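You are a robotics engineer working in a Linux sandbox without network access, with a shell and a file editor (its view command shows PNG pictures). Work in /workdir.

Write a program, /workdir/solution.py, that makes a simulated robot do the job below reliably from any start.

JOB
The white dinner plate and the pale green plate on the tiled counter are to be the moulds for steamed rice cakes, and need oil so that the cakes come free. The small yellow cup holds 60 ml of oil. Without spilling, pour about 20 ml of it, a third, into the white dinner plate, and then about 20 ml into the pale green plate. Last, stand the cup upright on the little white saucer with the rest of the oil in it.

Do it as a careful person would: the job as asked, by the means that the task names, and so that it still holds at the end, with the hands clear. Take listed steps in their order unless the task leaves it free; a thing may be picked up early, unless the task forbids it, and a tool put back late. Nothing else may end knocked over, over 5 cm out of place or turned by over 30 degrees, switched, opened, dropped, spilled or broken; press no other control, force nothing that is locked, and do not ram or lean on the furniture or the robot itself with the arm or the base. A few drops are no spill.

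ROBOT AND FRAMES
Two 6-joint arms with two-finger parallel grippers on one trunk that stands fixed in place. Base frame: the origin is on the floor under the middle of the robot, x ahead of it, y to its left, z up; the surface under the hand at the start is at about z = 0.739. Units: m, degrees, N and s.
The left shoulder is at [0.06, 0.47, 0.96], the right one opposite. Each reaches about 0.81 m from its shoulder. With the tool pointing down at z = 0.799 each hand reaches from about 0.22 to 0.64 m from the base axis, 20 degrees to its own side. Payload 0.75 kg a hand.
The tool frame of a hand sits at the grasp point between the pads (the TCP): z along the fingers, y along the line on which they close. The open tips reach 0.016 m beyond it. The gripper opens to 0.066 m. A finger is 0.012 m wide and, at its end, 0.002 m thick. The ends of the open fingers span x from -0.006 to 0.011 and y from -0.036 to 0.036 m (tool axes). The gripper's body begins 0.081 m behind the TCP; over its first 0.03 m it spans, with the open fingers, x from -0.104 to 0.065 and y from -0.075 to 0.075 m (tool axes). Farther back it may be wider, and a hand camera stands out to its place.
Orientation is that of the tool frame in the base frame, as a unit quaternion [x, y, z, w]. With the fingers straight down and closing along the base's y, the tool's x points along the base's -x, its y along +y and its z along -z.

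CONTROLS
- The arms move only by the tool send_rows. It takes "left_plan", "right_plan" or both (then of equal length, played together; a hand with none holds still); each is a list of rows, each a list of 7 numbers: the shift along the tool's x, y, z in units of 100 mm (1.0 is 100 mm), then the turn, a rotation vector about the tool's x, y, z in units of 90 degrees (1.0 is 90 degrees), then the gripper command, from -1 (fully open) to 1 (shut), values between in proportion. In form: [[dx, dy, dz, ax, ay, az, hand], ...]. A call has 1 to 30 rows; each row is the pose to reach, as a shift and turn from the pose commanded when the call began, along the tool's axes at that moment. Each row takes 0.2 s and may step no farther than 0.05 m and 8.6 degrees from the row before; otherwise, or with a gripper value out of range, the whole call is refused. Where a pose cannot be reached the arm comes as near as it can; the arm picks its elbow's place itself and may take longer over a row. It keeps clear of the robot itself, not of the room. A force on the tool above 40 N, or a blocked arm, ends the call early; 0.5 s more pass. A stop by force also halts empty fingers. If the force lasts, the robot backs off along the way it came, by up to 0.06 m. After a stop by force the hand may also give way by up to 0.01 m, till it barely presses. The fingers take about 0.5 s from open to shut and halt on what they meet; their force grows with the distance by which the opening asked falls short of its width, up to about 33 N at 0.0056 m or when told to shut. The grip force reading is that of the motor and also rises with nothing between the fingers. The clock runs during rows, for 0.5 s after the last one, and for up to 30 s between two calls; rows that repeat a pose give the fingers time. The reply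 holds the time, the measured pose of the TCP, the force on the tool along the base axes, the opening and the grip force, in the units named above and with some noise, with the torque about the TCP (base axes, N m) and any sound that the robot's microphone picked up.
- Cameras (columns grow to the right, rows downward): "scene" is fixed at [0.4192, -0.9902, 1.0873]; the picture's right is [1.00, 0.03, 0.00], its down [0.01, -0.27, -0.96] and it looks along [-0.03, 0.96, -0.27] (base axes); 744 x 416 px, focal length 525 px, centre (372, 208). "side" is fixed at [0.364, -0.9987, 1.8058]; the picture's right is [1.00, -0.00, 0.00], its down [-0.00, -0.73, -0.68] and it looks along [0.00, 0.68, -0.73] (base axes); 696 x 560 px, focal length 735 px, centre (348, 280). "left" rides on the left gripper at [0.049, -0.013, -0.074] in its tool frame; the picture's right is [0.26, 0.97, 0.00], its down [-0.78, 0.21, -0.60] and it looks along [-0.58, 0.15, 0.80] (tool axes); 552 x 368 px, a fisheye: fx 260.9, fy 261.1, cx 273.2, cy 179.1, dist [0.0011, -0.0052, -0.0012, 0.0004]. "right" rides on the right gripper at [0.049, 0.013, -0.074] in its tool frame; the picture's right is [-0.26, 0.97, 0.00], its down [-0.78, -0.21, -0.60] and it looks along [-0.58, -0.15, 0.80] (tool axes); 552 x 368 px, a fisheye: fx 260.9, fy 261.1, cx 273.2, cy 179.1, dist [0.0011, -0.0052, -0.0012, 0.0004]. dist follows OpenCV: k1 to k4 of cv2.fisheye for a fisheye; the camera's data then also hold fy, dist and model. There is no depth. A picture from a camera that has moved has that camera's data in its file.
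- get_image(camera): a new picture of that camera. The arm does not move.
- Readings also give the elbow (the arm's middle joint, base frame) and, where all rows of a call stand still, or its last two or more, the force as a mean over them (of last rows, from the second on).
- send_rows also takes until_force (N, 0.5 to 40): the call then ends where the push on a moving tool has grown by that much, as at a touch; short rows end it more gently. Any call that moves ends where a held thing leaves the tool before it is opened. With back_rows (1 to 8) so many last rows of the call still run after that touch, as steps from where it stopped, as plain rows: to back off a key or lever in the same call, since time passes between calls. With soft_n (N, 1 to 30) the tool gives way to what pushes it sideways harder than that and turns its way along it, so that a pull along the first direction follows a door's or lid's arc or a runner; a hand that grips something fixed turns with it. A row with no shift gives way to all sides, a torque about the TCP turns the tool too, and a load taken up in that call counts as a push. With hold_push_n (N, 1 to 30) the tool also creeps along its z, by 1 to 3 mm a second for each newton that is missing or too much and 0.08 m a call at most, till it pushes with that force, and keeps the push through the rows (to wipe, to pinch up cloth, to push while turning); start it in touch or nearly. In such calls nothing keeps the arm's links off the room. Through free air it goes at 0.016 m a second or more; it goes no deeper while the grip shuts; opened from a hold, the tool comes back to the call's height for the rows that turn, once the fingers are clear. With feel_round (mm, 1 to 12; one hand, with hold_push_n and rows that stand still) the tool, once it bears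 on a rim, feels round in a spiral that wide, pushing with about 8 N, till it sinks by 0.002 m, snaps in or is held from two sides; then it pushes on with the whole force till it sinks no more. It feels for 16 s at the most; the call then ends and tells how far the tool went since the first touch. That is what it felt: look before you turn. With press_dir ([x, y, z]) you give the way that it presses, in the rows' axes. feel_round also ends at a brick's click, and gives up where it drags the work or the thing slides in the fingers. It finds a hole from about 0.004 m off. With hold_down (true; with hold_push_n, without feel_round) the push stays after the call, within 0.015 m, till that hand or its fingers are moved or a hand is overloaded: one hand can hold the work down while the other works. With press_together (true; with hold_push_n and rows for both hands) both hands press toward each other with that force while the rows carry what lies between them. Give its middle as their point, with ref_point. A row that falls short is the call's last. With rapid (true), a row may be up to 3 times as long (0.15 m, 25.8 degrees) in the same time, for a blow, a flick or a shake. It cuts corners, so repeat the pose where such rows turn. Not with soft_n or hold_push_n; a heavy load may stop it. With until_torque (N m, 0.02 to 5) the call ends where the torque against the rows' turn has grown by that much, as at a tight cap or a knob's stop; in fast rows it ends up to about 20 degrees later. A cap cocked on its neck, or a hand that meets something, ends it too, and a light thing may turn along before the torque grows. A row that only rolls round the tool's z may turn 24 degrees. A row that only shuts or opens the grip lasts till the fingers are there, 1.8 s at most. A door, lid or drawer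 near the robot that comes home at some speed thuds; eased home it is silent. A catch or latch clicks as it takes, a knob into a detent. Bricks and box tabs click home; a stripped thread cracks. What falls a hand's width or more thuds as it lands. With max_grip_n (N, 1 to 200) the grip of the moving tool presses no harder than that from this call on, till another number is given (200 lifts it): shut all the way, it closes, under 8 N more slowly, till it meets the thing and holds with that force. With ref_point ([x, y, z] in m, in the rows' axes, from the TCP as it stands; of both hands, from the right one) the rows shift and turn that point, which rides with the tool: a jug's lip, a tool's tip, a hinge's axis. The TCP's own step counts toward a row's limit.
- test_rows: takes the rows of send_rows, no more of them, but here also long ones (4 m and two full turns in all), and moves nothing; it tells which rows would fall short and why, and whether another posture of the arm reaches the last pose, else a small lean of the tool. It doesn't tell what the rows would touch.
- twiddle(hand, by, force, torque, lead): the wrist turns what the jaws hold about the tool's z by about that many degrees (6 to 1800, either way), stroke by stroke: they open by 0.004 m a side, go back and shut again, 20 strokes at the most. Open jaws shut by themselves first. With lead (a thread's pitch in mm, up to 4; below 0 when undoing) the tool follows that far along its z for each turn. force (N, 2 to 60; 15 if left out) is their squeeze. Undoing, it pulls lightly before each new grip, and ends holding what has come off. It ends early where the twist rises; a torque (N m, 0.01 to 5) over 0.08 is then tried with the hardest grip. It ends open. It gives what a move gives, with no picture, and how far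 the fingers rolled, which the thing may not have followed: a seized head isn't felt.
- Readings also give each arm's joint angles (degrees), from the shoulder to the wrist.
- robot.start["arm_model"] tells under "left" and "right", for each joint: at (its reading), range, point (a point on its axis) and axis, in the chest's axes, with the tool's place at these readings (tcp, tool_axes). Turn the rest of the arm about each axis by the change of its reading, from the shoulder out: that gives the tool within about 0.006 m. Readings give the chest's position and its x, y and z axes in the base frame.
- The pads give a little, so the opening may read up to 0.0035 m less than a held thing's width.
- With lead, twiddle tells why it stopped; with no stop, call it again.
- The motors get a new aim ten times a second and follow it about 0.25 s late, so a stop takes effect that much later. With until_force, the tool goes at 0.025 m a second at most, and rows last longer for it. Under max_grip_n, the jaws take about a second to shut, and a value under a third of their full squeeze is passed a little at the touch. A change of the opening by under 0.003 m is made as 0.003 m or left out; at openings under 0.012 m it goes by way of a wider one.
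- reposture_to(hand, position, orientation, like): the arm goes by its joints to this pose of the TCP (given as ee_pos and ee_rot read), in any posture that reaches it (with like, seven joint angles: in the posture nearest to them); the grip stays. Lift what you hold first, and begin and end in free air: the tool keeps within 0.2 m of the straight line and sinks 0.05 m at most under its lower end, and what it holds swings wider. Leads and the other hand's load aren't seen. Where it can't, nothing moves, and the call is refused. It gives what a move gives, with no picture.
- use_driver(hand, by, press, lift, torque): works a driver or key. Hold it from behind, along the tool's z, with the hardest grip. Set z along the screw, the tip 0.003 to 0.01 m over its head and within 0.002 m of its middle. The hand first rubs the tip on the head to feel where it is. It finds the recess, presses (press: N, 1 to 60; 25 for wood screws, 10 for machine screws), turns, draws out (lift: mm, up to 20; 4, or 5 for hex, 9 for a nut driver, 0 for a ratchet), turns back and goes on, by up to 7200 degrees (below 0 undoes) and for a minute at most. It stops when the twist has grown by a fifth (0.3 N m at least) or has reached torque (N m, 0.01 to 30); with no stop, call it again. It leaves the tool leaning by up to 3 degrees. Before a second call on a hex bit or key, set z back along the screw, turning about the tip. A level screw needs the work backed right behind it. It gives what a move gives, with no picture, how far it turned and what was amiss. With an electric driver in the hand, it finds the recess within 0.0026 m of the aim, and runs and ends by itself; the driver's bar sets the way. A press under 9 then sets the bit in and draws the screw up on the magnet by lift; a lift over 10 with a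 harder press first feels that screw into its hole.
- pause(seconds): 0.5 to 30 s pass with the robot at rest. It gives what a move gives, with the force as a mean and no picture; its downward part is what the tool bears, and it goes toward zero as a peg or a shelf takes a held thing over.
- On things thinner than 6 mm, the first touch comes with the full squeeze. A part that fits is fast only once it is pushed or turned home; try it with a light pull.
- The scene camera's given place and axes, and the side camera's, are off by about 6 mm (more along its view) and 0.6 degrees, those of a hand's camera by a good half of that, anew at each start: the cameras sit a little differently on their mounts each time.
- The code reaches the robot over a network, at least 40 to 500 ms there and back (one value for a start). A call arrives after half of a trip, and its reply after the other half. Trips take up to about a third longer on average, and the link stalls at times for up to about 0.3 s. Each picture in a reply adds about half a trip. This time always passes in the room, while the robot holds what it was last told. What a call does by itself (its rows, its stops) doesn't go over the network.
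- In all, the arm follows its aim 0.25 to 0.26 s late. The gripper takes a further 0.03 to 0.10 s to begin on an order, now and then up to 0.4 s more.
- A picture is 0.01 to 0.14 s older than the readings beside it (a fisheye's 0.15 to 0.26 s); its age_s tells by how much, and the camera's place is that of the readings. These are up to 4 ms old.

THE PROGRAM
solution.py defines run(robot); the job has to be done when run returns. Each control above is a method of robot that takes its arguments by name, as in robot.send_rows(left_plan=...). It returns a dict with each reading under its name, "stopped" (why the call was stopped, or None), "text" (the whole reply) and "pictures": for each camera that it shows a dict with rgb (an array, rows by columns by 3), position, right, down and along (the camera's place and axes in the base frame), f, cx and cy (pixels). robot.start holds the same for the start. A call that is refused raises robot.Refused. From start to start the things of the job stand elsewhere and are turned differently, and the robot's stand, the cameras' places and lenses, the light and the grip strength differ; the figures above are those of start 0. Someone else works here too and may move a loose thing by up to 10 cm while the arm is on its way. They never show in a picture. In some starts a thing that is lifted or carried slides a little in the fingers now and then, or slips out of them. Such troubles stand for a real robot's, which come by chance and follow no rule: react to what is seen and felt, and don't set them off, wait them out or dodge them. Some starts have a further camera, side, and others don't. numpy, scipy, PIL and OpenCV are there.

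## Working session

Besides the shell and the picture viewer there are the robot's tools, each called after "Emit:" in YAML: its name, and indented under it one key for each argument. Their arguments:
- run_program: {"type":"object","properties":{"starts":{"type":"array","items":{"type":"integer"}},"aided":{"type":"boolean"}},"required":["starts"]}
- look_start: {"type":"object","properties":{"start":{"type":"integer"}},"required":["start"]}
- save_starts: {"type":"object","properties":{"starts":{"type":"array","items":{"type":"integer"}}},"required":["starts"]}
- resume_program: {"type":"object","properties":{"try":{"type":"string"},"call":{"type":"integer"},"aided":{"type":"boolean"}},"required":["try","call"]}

Start 0 reads:
t: 0.0
left_ee_pos: [0.3434, 0.0837, 0.9929]
left_ee_rot: [0.001, 1.0, 0.005, -0.003]
left_ft_force: [-0.4, -0.1, 0.2]
left_ft_torque: [-0.02, 0.01, -0.01]
left_grip_width: 0.066
left_grasp_force: 0.0
left_joint angles: [53.7, 25.2, 0.0, 67.3, 0.0, 88.1, 53.6]
left_elbow: [0.168, 0.3229, 1.2059]
right_ee_pos: [0.3583, -0.2164, 1.022]
right_ee_rot: [0.0, 1.0, -0.004, -0.004]
right_ft_force: [-0.8, -0.9, -0.1]
right_ft_torque: [-0.01, -0.03, -0.01]
right_grip_width: 0.066
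right_grasp_force: 0.0
right_joint angles: [40.4, 6.9, 0.0, 88.6, 0.0, 85.2, 40.3]
right_elbow: [0.1321, -0.4079, 1.251]
chest position: [0.0001, 0.0, 0.9599]
chest axes: [[1.0, -0.0002, 0.0], [0.0002, 1.0, 0.0], [0.0, 0.0, 1.0]]
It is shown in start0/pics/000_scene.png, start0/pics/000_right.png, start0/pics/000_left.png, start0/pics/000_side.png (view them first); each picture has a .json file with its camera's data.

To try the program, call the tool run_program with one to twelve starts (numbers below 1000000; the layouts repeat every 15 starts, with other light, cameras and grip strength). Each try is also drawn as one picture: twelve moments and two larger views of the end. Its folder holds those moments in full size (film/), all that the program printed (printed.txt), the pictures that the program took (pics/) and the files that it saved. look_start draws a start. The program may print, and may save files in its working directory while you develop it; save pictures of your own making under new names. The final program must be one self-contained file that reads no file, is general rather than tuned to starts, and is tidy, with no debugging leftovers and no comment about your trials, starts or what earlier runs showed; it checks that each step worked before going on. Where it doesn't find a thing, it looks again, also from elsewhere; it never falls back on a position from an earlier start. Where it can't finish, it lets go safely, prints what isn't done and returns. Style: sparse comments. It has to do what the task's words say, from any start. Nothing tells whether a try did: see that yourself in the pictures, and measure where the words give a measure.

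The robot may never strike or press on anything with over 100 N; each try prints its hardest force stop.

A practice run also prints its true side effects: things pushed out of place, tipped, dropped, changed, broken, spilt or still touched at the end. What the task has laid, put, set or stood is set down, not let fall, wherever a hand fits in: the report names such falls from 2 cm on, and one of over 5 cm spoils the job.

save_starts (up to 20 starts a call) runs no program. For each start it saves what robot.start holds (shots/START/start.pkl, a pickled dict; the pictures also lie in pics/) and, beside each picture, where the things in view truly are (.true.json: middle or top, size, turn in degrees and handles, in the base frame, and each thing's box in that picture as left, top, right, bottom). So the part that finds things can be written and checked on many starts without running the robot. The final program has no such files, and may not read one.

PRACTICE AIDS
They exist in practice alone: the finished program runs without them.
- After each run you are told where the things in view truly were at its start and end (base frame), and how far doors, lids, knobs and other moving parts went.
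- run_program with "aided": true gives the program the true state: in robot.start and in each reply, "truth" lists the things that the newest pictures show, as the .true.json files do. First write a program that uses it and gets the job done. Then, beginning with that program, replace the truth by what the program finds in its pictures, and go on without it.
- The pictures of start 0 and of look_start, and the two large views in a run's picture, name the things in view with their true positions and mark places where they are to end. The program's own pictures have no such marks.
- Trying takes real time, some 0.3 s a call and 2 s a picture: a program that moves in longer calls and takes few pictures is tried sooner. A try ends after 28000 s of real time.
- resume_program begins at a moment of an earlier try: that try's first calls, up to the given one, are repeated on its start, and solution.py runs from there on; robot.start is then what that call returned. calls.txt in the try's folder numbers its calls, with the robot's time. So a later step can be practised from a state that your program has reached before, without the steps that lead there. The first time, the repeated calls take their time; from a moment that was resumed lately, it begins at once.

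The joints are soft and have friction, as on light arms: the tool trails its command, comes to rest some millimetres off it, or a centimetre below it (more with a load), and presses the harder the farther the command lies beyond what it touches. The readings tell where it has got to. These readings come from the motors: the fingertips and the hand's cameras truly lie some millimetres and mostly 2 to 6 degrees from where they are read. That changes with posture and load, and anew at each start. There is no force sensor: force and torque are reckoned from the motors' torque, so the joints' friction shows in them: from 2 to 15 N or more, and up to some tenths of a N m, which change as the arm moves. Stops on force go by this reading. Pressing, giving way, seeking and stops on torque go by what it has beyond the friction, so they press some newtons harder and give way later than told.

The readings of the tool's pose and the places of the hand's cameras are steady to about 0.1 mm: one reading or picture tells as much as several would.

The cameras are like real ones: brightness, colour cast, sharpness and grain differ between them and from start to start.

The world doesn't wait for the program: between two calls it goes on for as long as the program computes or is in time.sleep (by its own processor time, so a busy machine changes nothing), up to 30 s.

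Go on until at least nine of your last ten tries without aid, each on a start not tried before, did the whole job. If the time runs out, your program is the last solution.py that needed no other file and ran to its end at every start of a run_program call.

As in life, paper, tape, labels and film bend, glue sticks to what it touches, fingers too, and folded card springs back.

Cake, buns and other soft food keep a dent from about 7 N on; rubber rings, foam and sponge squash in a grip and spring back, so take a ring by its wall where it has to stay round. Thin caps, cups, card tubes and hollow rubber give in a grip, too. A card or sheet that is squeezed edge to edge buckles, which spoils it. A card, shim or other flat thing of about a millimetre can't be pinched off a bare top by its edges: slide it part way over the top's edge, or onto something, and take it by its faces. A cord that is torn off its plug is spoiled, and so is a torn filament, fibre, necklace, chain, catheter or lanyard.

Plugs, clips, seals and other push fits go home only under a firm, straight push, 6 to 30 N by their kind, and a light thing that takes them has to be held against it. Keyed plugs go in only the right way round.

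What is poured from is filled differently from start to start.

```bash
cd /workdir; ls -laR . | head -50; for f in start0/pics/*.json; do echo $f; cat $f; echo; done; nproc; free -g; python3 -c "import cv2, scipy, numpy, sys; print(cv2.__version__, scipy.__version__, numpy.__version__, sys.version)"
```

```text
.:
total 16
drwxr-xr-x  4 agent agent 4096 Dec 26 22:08 .
drwxr-xr-x 22 root  root  4096 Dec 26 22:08 ..
drwxr-xr-x  2 agent agent 4096 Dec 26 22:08 pics
drwxr-xr-x  3 agent agent 4096 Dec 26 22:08 start0

./pics:
total 8
drwxr-xr-x 2 agent agent 4096 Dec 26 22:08 .
drwxr-xr-x 4 agent agent 4096 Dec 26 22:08 ..

./start0:
total 12
drwxr-xr-x 3 agent agent 4096 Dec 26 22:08 .
drwxr-xr-x 4 agent agent 4096 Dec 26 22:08 ..
drwxr-xr-x 2 agent agent 4096 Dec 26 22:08 pics

./start0/pics:
total 1592
drwxr-xr-x 2 agent agent   4096 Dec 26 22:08 .
drwxr-xr-x 3 agent agent   4096 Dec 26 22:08 ..
-rw-r--r-- 1 agent agent    273 Jan  1  1970 000_left.json
-rw-r--r-- 1 agent agent 321158 Jan  1  1970 000_left.png
-rw-r--r-- 1 agent agent    278 Jan  1  1970 000_right.json
-rw-r--r-- 1 agent agent 328311 Jan  1  1970 000_right.png
-rw-r--r-- 1 agent agent    198 Jan  1  1970 000_scene.json
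-rw-r--r-- 1 agent agent 446967 Jan  1  1970 000_scene.png
-rw-r--r-- 1 agent agent    192 Jan  1  1970 000_side.json
-rw-r--r-- 1 agent agent 498278 Jan  1  1970 000_side.png
start0/pics/000_left.json
{"position": [0.2945, 0.0697, 1.0671], "right": [-0.2541, 0.9671, 0.012], "down": [0.7794, 0.1974, 0.5946], "along": [0.5727, 0.1604, -0.8039], "f": 260.9, "cx": 273.2, "cy": 179.1, "fy": 261.1, "dist": [0.0011, -0.0052, -0.0012, 0.0004], "model": "fisheye", "age_s": 0.22}
start0/pics/000_right.json
{"position": [0.3098, -0.2035, 1.0965], "right": [0.2548, 0.9669, -0.0086], "down": [0.7802, -0.2004, 0.5926], "along": [0.5712, -0.1577, -0.8055], "f": 260.9, "cx": 273.2, "cy": 179.1, "fy": 261.1, "dist": [0.0011, -0.0052, -0.0012, 0.0004], "model": "fisheye", "age_s": 0.219}
start0/pics/000_scene.json
{"position": [0.4192, -0.9902, 1.0873], "right": [0.9994, 0.0345, 0.0], "down": [0.0094, -0.2731, -0.9619], "along": [-0.0332, 0.9614, -0.2733], "f": 525.3, "cx": 372.0, "cy": 208.0, "age_s": 0.084}
start0/pics/000_side.json
{"position": [0.364, -0.9987, 1.8058], "right": [1.0, -0.004, 0.0], "down": [-0.003, -0.7322, -0.6811], "along": [0.0027, 0.681, -0.7322], "f": 734.7, "cx": 348.0, "cy": 280.0, "age_s": 0.073}
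2
               total        used        free      shared  buff/cache   available
Mem:               3           0           3           0           0           3
Swap:              0           0           0
4.12.0 1.16.1 2.3.5 3.13.15 (main, Aug  5 2026, 12:25:43) [GCC 15.3.0]
```

View /workdir/start0/pics/000_scene.png

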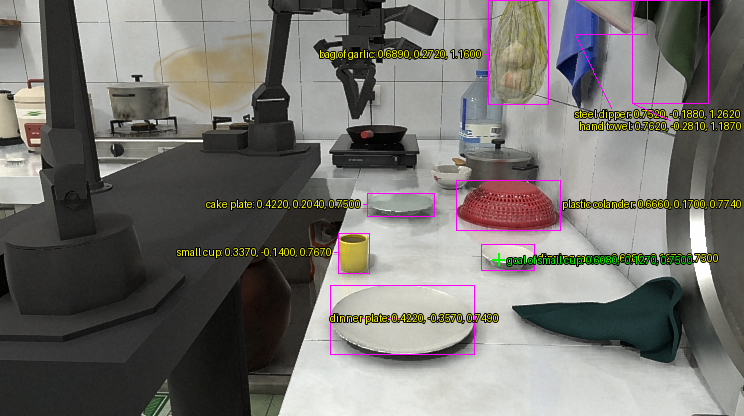

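View /workdir/start0/pics/000_side.png

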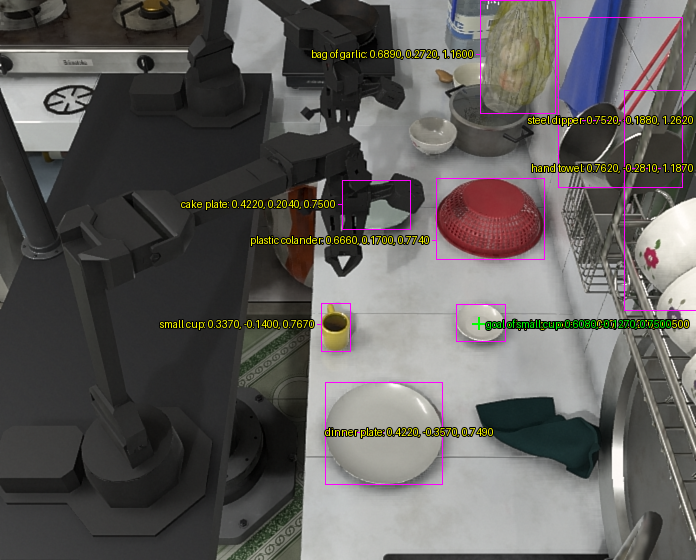

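View /workdir/start0/pics/000_left.png

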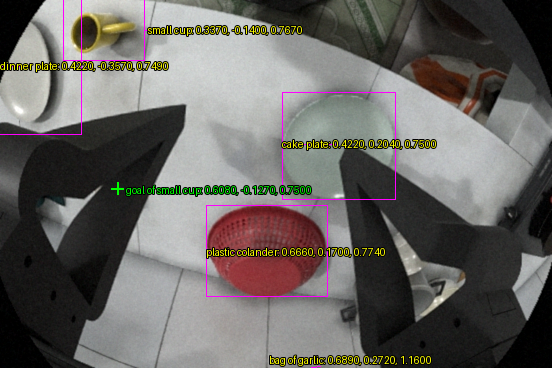

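View /workdir/start0/pics/000_right.png

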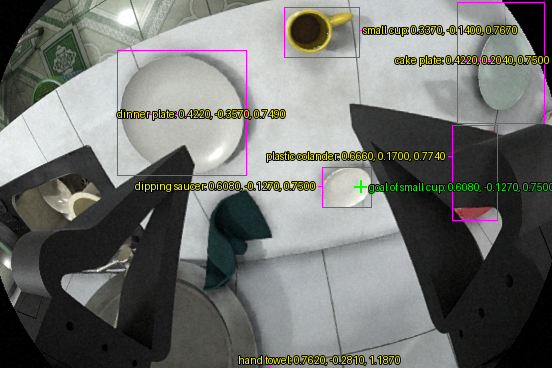

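Emit:
save_starts:
  starts: [0,1,2,3,4,5,6,7,8,9,10,11,12,13,14]

```text
shots/0: start.pkl, pics/000_scene.true.json, pics/000_right.true.json, pics/000_left.true.json, pics/000_side.true.json
shots/1: start.pkl, pics/000_scene.true.json, pics/000_right.true.json, pics/000_left.true.json, pics/000_side.true.json
shots/2: start.pkl, pics/000_scene.true.json, pics/000_right.true.json, pics/000_left.true.json, pics/000_side.true.json
shots/3: start.pkl, pics/000_scene.true.json, pics/000_right.true.json, pics/000_left.true.json, pics/000_side.true.json
shots/4: start.pkl, pics/000_scene.true.json, pics/000_right.true.json, pics/000_left.true.json, pics/000_side.true.json
shots/5: start.pkl, pics/000_scene.true.json, pics/000_right.true.json, pics/000_left.true.json, pics/000_side.true.json
shots/6: start.pkl, pics/000_scene.true.json, pics/000_right.true.json, pics/000_left.true.json, pics/000_side.true.json
shots/7: start.pkl, pics/000_scene.true.json, pics/000_right.true.json, pics/000_left.true.json, pics/000_side.true.json
shots/8: start.pkl, pics/000_scene.true.json, pics/000_right.true.json, pics/000_left.true.json, pics/000_side.true.json
shots/9: start.pkl, pics/000_scene.true.json, pics/000_right.true.json, pics/000_left.true.json, pics/000_side.true.json
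shots/10: start.pkl, pics/000_scene.true.json, pics/000_right.true.json, pics/000_left.true.json, pics/000_side.true.json
shots/11: start.pkl, pics/000_scene.true.json, pics/000_right.true.json, pics/000_left.true.json, pics/000_side.true.json
shots/12: start.pkl, pics/000_scene.true.json, pics/000_right.true.json, pics/000_left.true.json, pics/000_side.true.json
shots/13: start.pkl, pics/000_scene.true.json, pics/000_right.true.json, pics/000_left.true.json, pics/000_side.true.json
shots/14: start.pkl, pics/000_scene.true.json, pics/000_right.true.json, pics/000_left.true.json, pics/000_side.true.json
```

```bash
cd /workdir; ls -R shots/0 shots/1; cat shots/0/pics/000_scene.true.json; echo; cat shots/0/pics/000_right.true.json; python3 - <<'E'
import pickle, numpy as np
s=pickle.load(open('shots/0/start.pkl','rb'))
for k,v in s.items():
    if k=='pictures':
        for c,p in v.items():
            print(c,{a:(b.shape if isinstance(b,np.ndarray) and b.ndim==3 else b) for a,b in p.items()})
    else: print(k,':',v)
E
```

```text
shots/0:
pics
start.pkl

shots/0/pics:
000_left.json
000_left.png
000_left.true.json
000_right.json
000_right.png
000_right.true.json
000_scene.json
000_scene.png
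000_scene.true.json
000_side.json
000_side.png
000_side.true.json

shots/1:
pics
start.pkl

shots/1/pics:
000_left.json
000_left.png
000_left.true.json
000_right.json
000_right.png
000_right.true.json
000_scene.json
000_scene.png
000_scene.true.json
000_side.json
000_side.png
000_side.true.json
{"time_s": 0.0, "things": [{"name": "small cup", "centre": [0.337, -0.14, 0.767], "size": [0.089, 0.051, 0.055], "yaw": 101.0, "tilt": 0, "foot_top_z": [0.739, 0.794], "handles": [[0.33, -0.103, 0.77]], "box": [338, 233, 369, 273]}, {"name": "dinner plate", "centre": [0.422, -0.357, 0.749], "size": [0.192, 0.192, 0.021], "yaw": 127.0, "tilt": 0, "foot_top_z": [0.739, 0.76], "box": [330, 285, 474, 354]}, {"name": "cake plate", "centre": [0.422, 0.204, 0.75], "size": [0.16, 0.16, 0.023], "yaw": -81.0, "tilt": 0, "foot_top_z": [0.739, 0.762], "box": [367, 193, 434, 216]}, {"name": "dipping saucer", "centre": [0.608, -0.127, 0.75], "size": [0.09, 0.09, 0.022], "yaw": -36.0, "tilt": 0, "foot_top_z": [0.739, 0.761], "box": [481, 244, 534, 270]}, {"name": "plastic colander", "centre": [0.666, 0.17, 0.774], "size": [0.216, 0.216, 0.069], "yaw": -90.0, "tilt": 180, "foot_top_z": [0.739, 0.809], "box": [456, 180, 560, 230]}, {"name": "bag of garlic", "centre": [0.689, 0.272, 1.16], "size": [0.198, 0.127, 0.353], "yaw": -90.0, "tilt": 0, "foot_top_z": [0.983, 1.338], "box": [488, 0, 548, 104]}, {"name": "steel dipper", "centre": [0.752, -0.188, 1.262], "size": [0.256, 0.099, 0.139], "yaw": 0.0, "tilt": 56, "foot_top_z": [1.117, 1.406], "box": [575, 0, 647, 34]}, {"name": "hand towel", "centre": [0.762, -0.281, 1.187], "corners": [[0.758, -0.344, 1.079], [0.775, -0.23, 1.128], [0.723, -0.246, 1.14], [0.748, -0.352, 1.066]], "top_z": 1.367, "own_corners": [[0.739, -0.235, 1.139], [0.756, -0.346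, 1.051], [0.766, -0.278, 1.367], [0.781, -0.236, 1.13]], "lies_open": 0.19, "box": [632, 0, 708, 103]}]}
{"time_s": 0.0, "things": [{"name": "small cup", "centre": [0.337, -0.14, 0.767], "size": [0.089, 0.051, 0.055], "yaw": 101.0, "tilt": 0, "foot_top_z": [0.739, 0.794], "handles": [[0.33, -0.103, 0.77]], "box": [284, 7, 359, 57]}, {"name": "dinner plate", "centre": [0.422, -0.357, 0.749], "size": [0.192, 0.192, 0.021], "yaw": 127.0, "tilt": 0, "foot_top_z": [0.739, 0.76], "box": [117, 50, 246, 175]}, {"name": "cake plate", "centre": [0.422, 0.204, 0.75], "size": [0.16, 0.16, 0.023], "yaw": -81.0, "tilt": 0, "foot_top_z": [0.739, 0.762], "box": [457, 2, 544, 123]}, {"name": "dipping saucer", "centre": [0.608, -0.127, 0.75], "size": [0.09, 0.09, 0.022], "yaw": -36.0, "tilt": 0, "foot_top_z": [0.739, 0.761], "box": [322, 167, 371, 207]}, {"name": "plastic colander", "centre": [0.666, 0.17, 0.774], "size": [0.216, 0.216, 0.069], "yaw": -90.0, "tilt": 180, "foot_top_z": [0.739, 0.809], "box": [452, 125, 497, 220]}, {"name": "bag of garlic", "centre": [0.689, 0.272, 1.16], "size": [0.198, 0.127, 0.353], "yaw": -90.0, "tilt": 0, "foot_top_z": [0.983, 1.338]}, {"name": "steel dipper", "centre": [0.752, -0.188, 1.262], "size": [0.256, 0.099, 0.139], "yaw": 0.0, "tilt": 56, "foot_top_z": [1.117, 1.406]}, {"name": "hand towel", "centre": [0.762, -0.281, 1.187], "corners": [[0.758, -0.344, 1.079], [0.775, -0.23, 1.128], [0.723, -0.246, 1.14], [0.748, -0.352, 1.066]], "top_z": 1.367, "own_corners": [[0.739, -0.235, 1.139], [0.756, -0.346, 1.051], [0.766, -0.278, 1.367], [0.781, -0.236, 1.13]], "lies_open": 0.19, "box": [238, 387, 303, 420]}]}stopped : None
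text : t: 0.0
left_ee_pos: [0.3434, 0.0837, 0.9929]
left_ee_rot: [0.001, 1.0, 0.005, -0.003]
left_ft_force: [-0.4, -0.1, 0.2]
left_ft_torque: [-0.02, 0.01, -0.01]
left_grip_width: 0.066
left_grasp_force: 0.0
left_joint angles: [53.7, 25.2, 0.0, 67.3, 0.0, 88.1, 53.6]
left_elbow: [0.168, 0.3229, 1.2059]
right_ee_pos: [0.3583, -0.2164, 1.022]
right_ee_rot: [0.0, 1.0, -0.004, -0.004]
right_ft_force: [-0.8, -0.9, -0.1]
right_ft_torque: [-0.01, -0.03, -0.01]
right_grip_width: 0.066
right_grasp_force: 0.0
right_joint angles: [40.4, 6.9, 0.0, 88.6, 0.0, 85.2, 40.3]
right_elbow: [0.1321, -0.4079, 1.251]
chest position: [0.0001, 0.0, 0.9599]
chest axes: [[1.0, -0.0002, 0.0], [0.0002, 1.0, 0.0], [0.0, 0.0, 1.0]]
t : 0.0
left_ee_pos : [0.3434, 0.0837, 0.9929]
left_ee_rot : [0.001, 1.0, 0.005, -0.003]
left_ft_force : [-0.4, -0.1, 0.2]
left_ft_torque : [-0.02, 0.01, -0.01]
left_grip_width : 0.066
left_grasp_force : 0.0
left_joint angles : [53.7, 25.2, 0.0, 67.3, 0.0, 88.1, 53.6]
left_elbow : [0.168, 0.3229, 1.2059]
right_ee_pos : [0.3583, -0.2164, 1.022]
right_ee_rot : [0.0, 1.0, -0.004, -0.004]
right_ft_force : [-0.8, -0.9, -0.1]
right_ft_torque : [-0.01, -0.03, -0.01]
right_grip_width : 0.066
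right_grasp_force : 0.0
right_joint angles : [40.4, 6.9, 0.0, 88.6, 0.0, 85.2, 40.3]
right_elbow : [0.1321, -0.4079, 1.251]
chest position : [0.0001, 0.0, 0.9599]
chest axes : [[1.0, -0.0002, 0.0], [0.0002, 1.0, 0.0], [0.0, 0.0, 1.0]]
scene {'position': array([ 0.4192, -0.9902,  1.0873]), 'right': array([0.9994, 0.0345, 0.    ]), 'down': array([ 0.0094, -0.2731, -0.9619]), 'along': array([-0.0332,  0.9614, -0.2733]), 'f': 525.3, 'cx': 372.0, 'cy': 208.0, 'age_s': 0.084, 'rgb': (416, 744, 3)}
right {'position': array([ 0.3098, -0.2035,  1.0965]), 'right': array([ 0.2548,  0.9669, -0.0086]), 'down': array([ 0.7802, -0.2004,  0.5926]), 'along': array([ 0.5712, -0.1577, -0.8055]), 'f': 260.9, 'cx': 273.2, 'cy': 179.1, 'fy': 261.1, 'dist': array([ 0.0011, -0.0052, -0.0012,  0.0004]), 'model': 'fisheye', 'age_s': 0.219, 'rgb': (368, 552, 3)}
left {'position': array([0.2945, 0.0697, 1.0671]), 'right': array([-0.2541,  0.9671,  0.012 ]), 'down': array([0.7794, 0.1974, 0.5946]), 'along': array([ 0.5727,  0.1604, -0.8039]), 'f': 260.9, 'cx': 273.2, 'cy': 179.1, 'fy': 261.1, 'dist': array([ 0.0011, -0.0052, -0.0012,  0.0004]), 'model': 'fisheye', 'age_s': 0.22, 'rgb': (368, 552, 3)}
side {'position': array([ 0.364 , -0.9987,  1.8058]), 'right': array([ 1.   , -0.004,  0.   ]), 'down': array([-0.003 , -0.7322, -0.6811]), 'along': array([ 0.0027,  0.681 , -0.7322]), 'f': 734.7, 'cx': 348.0, 'cy': 280.0, 'age_s': 0.073, 'rgb': (560, 696, 3)}
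arm_model : {'left': {'at': [53.73, 25.23, 0.0, 67.32, 0.0, 88.15, 53.58], 'range': [[-175.0, 175.0], [-104.0, 70.0], [0.0, 0.0], [2.0, 178.0], [-175.0, 175.0], [-105.0, 126.0], [-175.0, 175.0]], 'point': [[0.06, 0.47, -0.0481], [0.06, 0.47, 0.0], [0.06, 0.47, 0.0], [0.1675, 0.3235, 0.246], [0.2857, 0.1624, 0.2371], [0.3448, 0.0818, 0.2326], [0.3441, 0.0828, 0.1279]], 'axis': [[0.0, 0.0, -1.0], [0.8062, 0.5916, 0.0], [0.0, 0.0, 0.0], [0.8062, 0.5916, 0.0], [-0.591, 0.8054, 0.0445], [0.8062, 0.5916, 0.0], [0.0072, -0.0098, 0.9999]], 'slides': [False, False, False, False, False, False, False], 'tcp': [0.3435, 0.0838, 0.0329], 'tool_axes': [[-1.0, 0.0019, 0.0065], [0.002, 1.0, 0.0098], [-0.0064, 0.0098, -0.9999]]}, 'right': {'at': [40.41, 6.93, 0.0, 88.56, -0.03, 85.2, 40.31], 'range': [[-175.0, 175.0], [-104.0, 70.0], [0.0, 0.0], [2.0, 178.0], [-175.0, 175.0], [-105.0, 126.0], [-175.0, 175.0]], 'point': [[0.06, -0.47, -0.048], [0.06, -0.47, 0.0], [0.06, -0.47, 0.0], [0.1326, -0.4082, 0.2906], [0.2842, -0.2792, 0.2715], [0.36, -0.2146, 0.2619], [0.359, -0.2155, 0.1572]], 'axis': [[0.0, 0.0, 1.0], [-0.6482, 0.7614, 0.0], [0.0, 0.0, 0.0], [-0.6482, 0.7614, 0.0], [0.758, 0.6453, -0.0957], [-0.6483, 0.7614, -0.0004], [-0.0088, -0.0081, -0.9999]], 'slides': [False, False, False, False, False, False, False], 'tcp': [0.3583, -0.2163, 0.0622], 'tool_axes': [[-1.0, -0.0009, 0.0081], [-0.0009, 1.0, -0.0081], [-0.0081, -0.0081, -0.9999]]}}
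```

```bash
cd /workdir; python3 - <<'E'
import pickle, json, numpy as np, cv2, os
for i in range(15):
    s=pickle.load(open(f'shots/{i}/start.pkl','rb'))
    th={}
    for c in s['pictures']:
        for t in json.load(open(f'shots/{i}/pics/000_{c}.true.json'))['things']:
            th[t['name']]=t
    print('==',i,list(s['pictures']), s['left_ee_pos'], s['right_ee_pos'], s['chest position'], s['pictures']['scene']['position'], s['pictures']['scene']['along'], s['pictures']['scene']['f'], s['pictures']['scene']['rgb'].shape)
    for n,t in th.items():
        if n in ('steel dipper','hand towel','bag of garlic'): print('    ',n,t['centre'], t.get('foot_top_z')); continue
        print('  ',n,t['centre'],t.get('size'),t.get('yaw'),t.get('foot_top_z'),t.get('handles'))
ims=[cv2.imread(f'shots/{i}/pics/000_scene.png') for i in range(15)]
print([im.shape for im in ims])
E
```

```text
== 0 ['scene', 'right', 'left', 'side'] [0.3434, 0.0837, 0.9929] [0.3583, -0.2164, 1.022] [0.0001, 0.0, 0.9599] [ 0.4192 -0.9902  1.0873] [-0.0332  0.9614 -0.2733] 525.3 (416, 744, 3)
   small cup [0.337, -0.14, 0.767] [0.089, 0.051, 0.055] 101.0 [0.739, 0.794] [[0.33, -0.103, 0.77]]
   dinner plate [0.422, -0.357, 0.749] [0.192, 0.192, 0.021] 127.0 [0.739, 0.76] None
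   cake plate [0.422, 0.204, 0.75] [0.16, 0.16, 0.023] -81.0 [0.739, 0.762] None
   dipping saucer [0.608, -0.127, 0.75] [0.09, 0.09, 0.022] -36.0 [0.739, 0.761] None
   plastic colander [0.666, 0.17, 0.774] [0.216, 0.216, 0.069] -90.0 [0.739, 0.809] None
     bag of garlic [0.689, 0.272, 1.16] [0.983, 1.338]
     steel dipper [0.752, -0.188, 1.262] [1.117, 1.406]
     hand towel [0.762, -0.281, 1.187] None
== 1 ['scene', 'right', 'left', 'side'] [0.3754, 0.1845, 1.0037] [0.3913, -0.1461, 0.964] [-0.0, 0.0, 0.96] [0.3641 1.1523 1.3881] [-0.0228 -0.9075 -0.4193] 571.5 (416, 744, 3)
   small cup [0.367, -0.011, 0.767] [0.089, 0.051, 0.055] 139.0 [0.739, 0.794] [[0.339, 0.014, 0.77]]
   dinner plate [0.442, -0.218, 0.749] [0.192, 0.192, 0.021] 14.0 [0.739, 0.76] None
   cake plate [0.423, 0.245, 0.75] [0.16, 0.16, 0.023] -64.0 [0.739, 0.762] None
   dipping saucer [0.507, 0.002, 0.75] [0.09, 0.09, 0.022] -48.0 [0.739, 0.761] None
   plastic colander [0.666, 0.27, 0.774] [0.216, 0.216, 0.069] -90.0 [0.739, 0.809] None
     bag of garlic [0.689, 0.372, 1.16] [0.983, 1.338]
   dish rag [0.692, -0.272, 0.763] None None None None
     steel dipper [0.752, -0.088, 1.262] [1.117, 1.406]
     hand towel [0.762, -0.181, 1.187] None
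== 2 ['scene', 'right', 'left', 'side'] [0.3105, 0.1711, 1.0915] [0.3447, -0.0786, 0.993] [0.0, 0.0, 0.9601] [0.4705 0.8711 1.1134] [-0.137  -0.9433 -0.3022] 540.7 (416, 744, 3)
   small cup [0.353, 0.077, 0.767] [0.089, 0.051, 0.055] 161.0 [0.739, 0.794] [[0.318, 0.089, 0.77]]
   dinner plate [0.409, -0.139, 0.749] [0.192, 0.192, 0.021] -173.0 [0.739, 0.76] None
   cake plate [0.393, 0.28, 0.75] [0.16, 0.16, 0.023] -117.0 [0.739, 0.762] None
   dipping saucer [0.613, 0.052, 0.75] [0.09, 0.09, 0.022] 10.0 [0.739, 0.761] None
     steel dipper [0.752, -0.038, 1.262] [1.117, 1.406]
   dish rag [0.692, -0.221, 0.763] None None None None
== 3 ['scene', 'right', 'left', 'side'] [0.3466, 0.0729, 1.0144] [0.3162, -0.1604, 1.0684] [0.0, 0.0, 0.96] [0.4826 0.7966 1.1005] [-0.1439 -0.948  -0.2837] 536.1 (416, 744, 3)
   small cup [0.398, 0.016, 0.767] [0.089, 0.051, 0.055] -11.0 [0.739, 0.794] [[0.435, 0.009, 0.77]]
   dinner plate [0.448, -0.342, 0.749] [0.192, 0.192, 0.021] 66.0 [0.739, 0.76] None
   cake plate [0.451, 0.213, 0.75] [0.16, 0.16, 0.023] 9.0 [0.739, 0.762] None
   dipping saucer [0.621, -0.14, 0.75] [0.09, 0.09, 0.022] -78.0 [0.739, 0.761] None
     bag of garlic [0.689, 0.272, 1.16] [0.983, 1.338]
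   plastic colander [0.666, 0.17, 0.774] [0.216, 0.216, 0.069] -90.0 [0.739, 0.809] None
     steel dipper [0.752, -0.188, 1.262] [1.117, 1.406]
     hand towel [0.766, 0.085, 1.158] None
== 4 ['scene', 'right', 'left', 'side'] [0.302, 0.1855, 1.0779] [0.3895, -0.1521, 0.9646] [0.0001, -0.0001, 0.9599] [0.5915 0.8426 1.0907] [-0.314  -0.9139 -0.2571] 559.3 (416, 744, 3)
   small cup [0.368, 0.082, 0.767] [0.089, 0.051, 0.055] 162.0 [0.739, 0.794] [[0.333, 0.093, 0.77]]
   dinner plate [0.408, -0.206, 0.749] [0.192, 0.192, 0.021] -171.0 [0.739, 0.76] None
   cake plate [0.418, 0.266, 0.75] [0.16, 0.16, 0.023] 27.0 [0.739, 0.762] None
   dipping saucer [0.515, 0.011, 0.75] [0.09, 0.09, 0.022] 16.0 [0.739, 0.761] None
   dish rag [0.692, -0.271, 0.763] None None None None
     steel dipper [0.752, -0.088, 1.262] [1.117, 1.406]
     bag of garlic [0.689, 0.372, 1.16] [0.983, 1.338]
     hand towel [0.762, -0.181, 1.187] None
== 5 ['scene', 'right', 'left', 'side'] [0.3089, 0.1742, 1.093] [0.2825, -0.0656, 1.0888] [0.0, 0.0001, 0.96] [ 0.3924 -0.7848  1.0983] [-0.0953  0.9513 -0.2931] 518.2 (416, 744, 3)
   small cup [0.365, 0.067, 0.767] [0.089, 0.051, 0.055] 130.0 [0.739, 0.794] [[0.341, 0.096, 0.77]]
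   dinner plate [0.399, -0.181, 0.749] [0.192, 0.192, 0.021] -173.0 [0.739, 0.76] None
   cake plate [0.403, 0.278, 0.75] [0.16, 0.16, 0.023] -52.0 [0.739, 0.762] None
   dipping saucer [0.522, 0.066, 0.75] [0.09, 0.09, 0.022] -73.0 [0.739, 0.761] None
== 6 ['scene', 'right', 'left', 'side'] [0.3491, 0.2302, 1.0709] [0.332, -0.1236, 1.0382] [-0.0001, 0.0001, 0.9599] [0.7081 0.8344 1.12  ] [-0.3637 -0.8879 -0.2817] 571.5 (416, 744, 3)
   small cup [0.534, 0.099, 0.767] [0.089, 0.051, 0.055] 161.0 [0.739, 0.794] [[0.499, 0.111, 0.77]]
   dinner plate [0.488, -0.203, 0.749] [0.192, 0.192, 0.021] 131.0 [0.739, 0.76] None
   cake plate [0.41, 0.287, 0.75] [0.16, 0.16, 0.023] 84.0 [0.739, 0.762] None
   dipping saucer [0.666, 0.119, 0.75] [0.09, 0.09, 0.022] 168.0 [0.739, 0.761] None
     bag of garlic [0.739, 0.422, 1.16] [0.983, 1.338]
== 7 ['scene', 'right', 'left', 'side'] [0.3287, 0.1332, 1.0241] [0.2777, -0.0844, 1.0707] [0.0001, -0.0, 0.9599] [ 0.1631 -0.7886  1.2458] [ 0.3023  0.8584 -0.4144] 533.6 (416, 744, 3)
   small cup [0.418, -0.025, 0.767] [0.089, 0.051, 0.055] 64.0 [0.739, 0.794] [[0.435, 0.008, 0.77]]
   dinner plate [0.436, -0.226, 0.749] [0.192, 0.192, 0.021] 153.0 [0.739, 0.76] None
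   cake plate [0.435, 0.277, 0.75] [0.16, 0.16, 0.023] -160.0 [0.739, 0.762] None
   dipping saucer [0.538, 0.0, 0.75] [0.09, 0.09, 0.022] -36.0 [0.739, 0.761] None
   plastic colander [0.666, 0.27, 0.774] [0.216, 0.216, 0.069] -90.0 [0.739, 0.809] None
     bag of garlic [0.689, 0.372, 1.16] [0.983, 1.338]
== 8 ['scene', 'right', 'left', 'side'] [0.3391, 0.1014, 0.9895] [0.3443, -0.2378, 1.0098] [-0.0001, 0.0, 0.96] [ 0.6273 -0.8528  1.1835] [-0.298   0.8575 -0.4194] 500.0 (416, 744, 3)
   small cup [0.409, -0.042, 0.767] [0.089, 0.051, 0.055] 118.0 [0.739, 0.794] [[0.392, -0.009, 0.77]]
   dinner plate [0.423, -0.271, 0.749] [0.192, 0.192, 0.021] 59.0 [0.739, 0.76] None
   cake plate [0.367, 0.127, 0.75] [0.16, 0.16, 0.023] 82.0 [0.739, 0.762] None
   dipping saucer [0.58, -0.016, 0.75] [0.09, 0.09, 0.022] -153.0 [0.739, 0.761] None
   plastic colander [0.666, 0.27, 0.774] [0.216, 0.216, 0.069] -90.0 [0.739, 0.809] None
   dish rag [0.692, -0.272, 0.763] None None None None
== 9 ['scene', 'right', 'left', 'side'] [0.3557, 0.2197, 1.0171] [0.3512, -0.0464, 1.0198] [-0.0, -0.0001, 0.9599] [0.0796 0.8556 1.26  ] [ 0.3024 -0.8294 -0.4697] 460.3 (416, 744, 3)
   small cup [0.399, 0.073, 0.767] [0.089, 0.051, 0.055] 34.0 [0.739, 0.794] [[0.43, 0.095, 0.77]]
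   dinner plate [0.44, -0.159, 0.749] [0.192, 0.192, 0.021] 37.0 [0.739, 0.76] None
   cake plate [0.368, 0.36, 0.75] [0.16, 0.16, 0.023] -82.0 [0.739, 0.762] None
   dipping saucer [0.588, 0.137, 0.75] [0.09, 0.09, 0.022] 83.0 [0.739, 0.761] None
     bag of garlic [0.689, 0.422, 1.16] [0.983, 1.338]
   plastic colander [0.666, 0.32, 0.774] [0.216, 0.216, 0.069] -90.0 [0.739, 0.809] None
     steel dipper [0.752, -0.038, 1.262] [1.117, 1.406]
     hand towel [0.766, 0.235, 1.158] None
== 10 ['scene', 'right', 'left', 'side'] [0.3755, 0.2345, 1.0573] [0.3459, -0.0722, 0.963] [-0.0, -0.0001, 0.96] [0.3481 1.1923 1.1528] [ 0.0239 -0.9706 -0.2396] 571.5 (416, 744, 3)
   small cup [0.418, 0.035, 0.767] [0.089, 0.051, 0.055] -17.0 [0.739, 0.794] [[0.454, 0.024, 0.77]]
   dinner plate [0.407, -0.204, 0.749] [0.192, 0.192, 0.021] -26.0 [0.739, 0.76] None
   cake plate [0.418, 0.261, 0.75] [0.16, 0.16, 0.023] 167.0 [0.739, 0.762] None
   dipping saucer [0.587, 0.091, 0.75] [0.09, 0.09, 0.022] 84.0 [0.739, 0.761] None
     bag of garlic [0.689, 0.422, 1.16] [0.983, 1.338]
     hand towel [0.766, 0.235, 1.158] None
   plastic colander [0.666, 0.32, 0.774] [0.216, 0.216, 0.069] -90.0 [0.739, 0.809] None
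   dish rag [0.692, -0.221, 0.763] None None None None
== 11 ['scene', 'right', 'left', 'side'] [0.335, 0.1148, 1.0518] [0.3189, -0.1542, 1.0221] [0.0001, 0.0, 0.9598] [ 0.4158 -0.8624  1.117 ] [-0.0302  0.9479 -0.3172] 511.3 (416, 744, 3)
   small cup [0.446, -0.021, 0.767] [0.089, 0.051, 0.055] -98.0 [0.739, 0.794] [[0.441, -0.058, 0.77]]
   dinner plate [0.421, -0.263, 0.749] [0.192, 0.192, 0.021] 77.0 [0.739, 0.76] None
   cake plate [0.393, 0.226, 0.75] [0.16, 0.16, 0.023] 143.0 [0.739, 0.762] None
   dipping saucer [0.612, -0.154, 0.75] [0.09, 0.09, 0.022] 91.0 [0.739, 0.761] None
     bag of garlic [0.689, 0.322, 1.16] [0.983, 1.338]
   plastic colander [0.666, 0.22, 0.774] [0.216, 0.216, 0.069] -90.0 [0.739, 0.809] None
     hand towel [0.766, 0.135, 1.158] None
     steel dipper [0.752, -0.138, 1.262] [1.117, 1.406]
== 12 ['scene', 'right', 'left', 'side'] [0.3756, 0.1856, 1.0135] [0.3254, -0.1402, 1.0406] [0.0001, 0.0001, 0.9599] [ 0.4389 -0.8362  1.21  ] [-0.1057  0.8904 -0.4428] 503.6 (416, 744, 3)
   small cup [0.4, 0.028, 0.767] [0.089, 0.051, 0.055] -143.0 [0.739, 0.794] [[0.37, 0.006, 0.77]]
   dinner plate [0.416, -0.242, 0.749] [0.192, 0.192, 0.021] 159.0 [0.739, 0.76] None
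   cake plate [0.381, 0.209, 0.75] [0.16, 0.16, 0.023] -4.0 [0.739, 0.762] None
   dipping saucer [0.573, -0.042, 0.75] [0.09, 0.09, 0.022] -2.0 [0.739, 0.761] None
     bag of garlic [0.689, 0.372, 1.16] [0.983, 1.338]
   plastic colander [0.666, 0.27, 0.774] [0.216, 0.216, 0.069] -90.0 [0.739, 0.809] None
     hand towel [0.766, 0.185, 1.158] None
     steel dipper [0.752, -0.088, 1.262] [1.117, 1.406]
== 13 ['scene', 'right', 'left', 'side'] [0.3605, 0.2121, 0.986] [0.3295, -0.1299, 1.0246] [0.0, 0.0, 0.9598] [ 0.3256 -0.809   1.0461] [ 0.0999  0.9762 -0.1927] 560.6 (416, 744, 3)
   small cup [0.428, -0.005, 0.767] [0.089, 0.051, 0.055] -25.0 [0.739, 0.794] [[0.462, -0.02, 0.77]]
   dinner plate [0.46, -0.185, 0.749] [0.192, 0.192, 0.021] 93.0 [0.739, 0.76] None
   cake plate [0.395, 0.187, 0.75] [0.16, 0.16, 0.023] 86.0 [0.739, 0.762] None
   dipping saucer [0.581, 0.078, 0.75] [0.09, 0.09, 0.022] -17.0 [0.739, 0.761] None
   plastic colander [0.666, 0.27, 0.774] [0.216, 0.216, 0.069] -90.0 [0.739, 0.809] None
     bag of garlic [0.689, 0.372, 1.16] [0.983, 1.338]
   rice bowl [0.562, 0.525, 0.765] [0.112, 0.107, 0.053] -60.0 [0.739, 0.792] None
     steel dipper [0.752, -0.088, 1.262] [1.117, 1.406]
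     hand towel [0.766, 0.185, 1.158] None
== 14 ['scene', 'right', 'left', 'side'] [0.3026, 0.1851, 1.0891] [0.3298, -0.1294, 1.0174] [-0.0002, 0.0002, 0.96] [0.6362 1.1328 1.2828] [-0.2435 -0.9113 -0.3321] 571.5 (416, 744, 3)
   small cup [0.438, 0.083, 0.767] [0.089, 0.051, 0.055] 70.0 [0.739, 0.794] [[0.451, 0.118, 0.77]]
   dinner plate [0.445, -0.232, 0.749] [0.192, 0.192, 0.021] 31.0 [0.739, 0.76] None
   cake plate [0.422, 0.25, 0.75] [0.16, 0.16, 0.023] 92.0 [0.739, 0.762] None
   dipping saucer [0.54, 0.054, 0.75] [0.09, 0.09, 0.022] 8.0 [0.739, 0.761] None
     bag of garlic [0.689, 0.372, 1.16] [0.983, 1.338]
     steel dipper [0.752, -0.088, 1.262] [1.117, 1.406]
[(416, 744, 3), (416, 744, 3), (416, 744, 3), (416, 744, 3), (416, 744, 3), (416, 744, 3), (416, 744, 3), (416, 744, 3), (416, 744, 3), (416, 744, 3), (416, 744, 3), (416, 744, 3), (416, 744, 3), (416, 744, 3), (416, 744, 3)]
```

```bash
cd /workdir; mkdir -p v; cat > mont.py <<'E'
import cv2, numpy as np
def mont(ims, cols, path, scale=1.0, labels=None):
    ims=[cv2.resize(i,None,fx=scale,fy=scale,interpolation=cv2.INTER_AREA if scale<1 else cv2.INTER_CUBIC) if scale!=1 else i.copy() for i in ims]
    ims=[cv2.cvtColor(i,cv2.COLOR_GRAY2BGR) if i.ndim==2 else i for i in ims]
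    h=max(i.shape[0] for i in ims); w=max(i.shape[1] for i in ims)
    rows=(len(ims)+cols-1)//cols
    out=np.zeros((rows*h,cols*w,3),np.uint8)
    for k,i in enumerate(ims):
        r,c=divmod(k,cols)
        out[r*h:r*h+i.shape[0],c*w:c*w+i.shape[1]]=i
        if labels is not None: cv2.putText(out,str(labels[k]),(c*w+3,r*h+14),cv2.FONT_HERSHEY_SIMPLEX,0.5,(0,0,255),1,cv2.LINE_AA)
    cv2.imwrite(path,out)
E
python3 - <<'E'
from mont import *
for c,s in (('scene',0.7),('right',0.8),('left',0.8),('side',0.6)):
    mont([cv2.imread(f'shots/{i}/pics/000_{c}.png') for i in range(15)],3 if c=='scene' else 4,f'v/all_{c}.png',s,list(range(15)))
E
```

```text
(no output)
```

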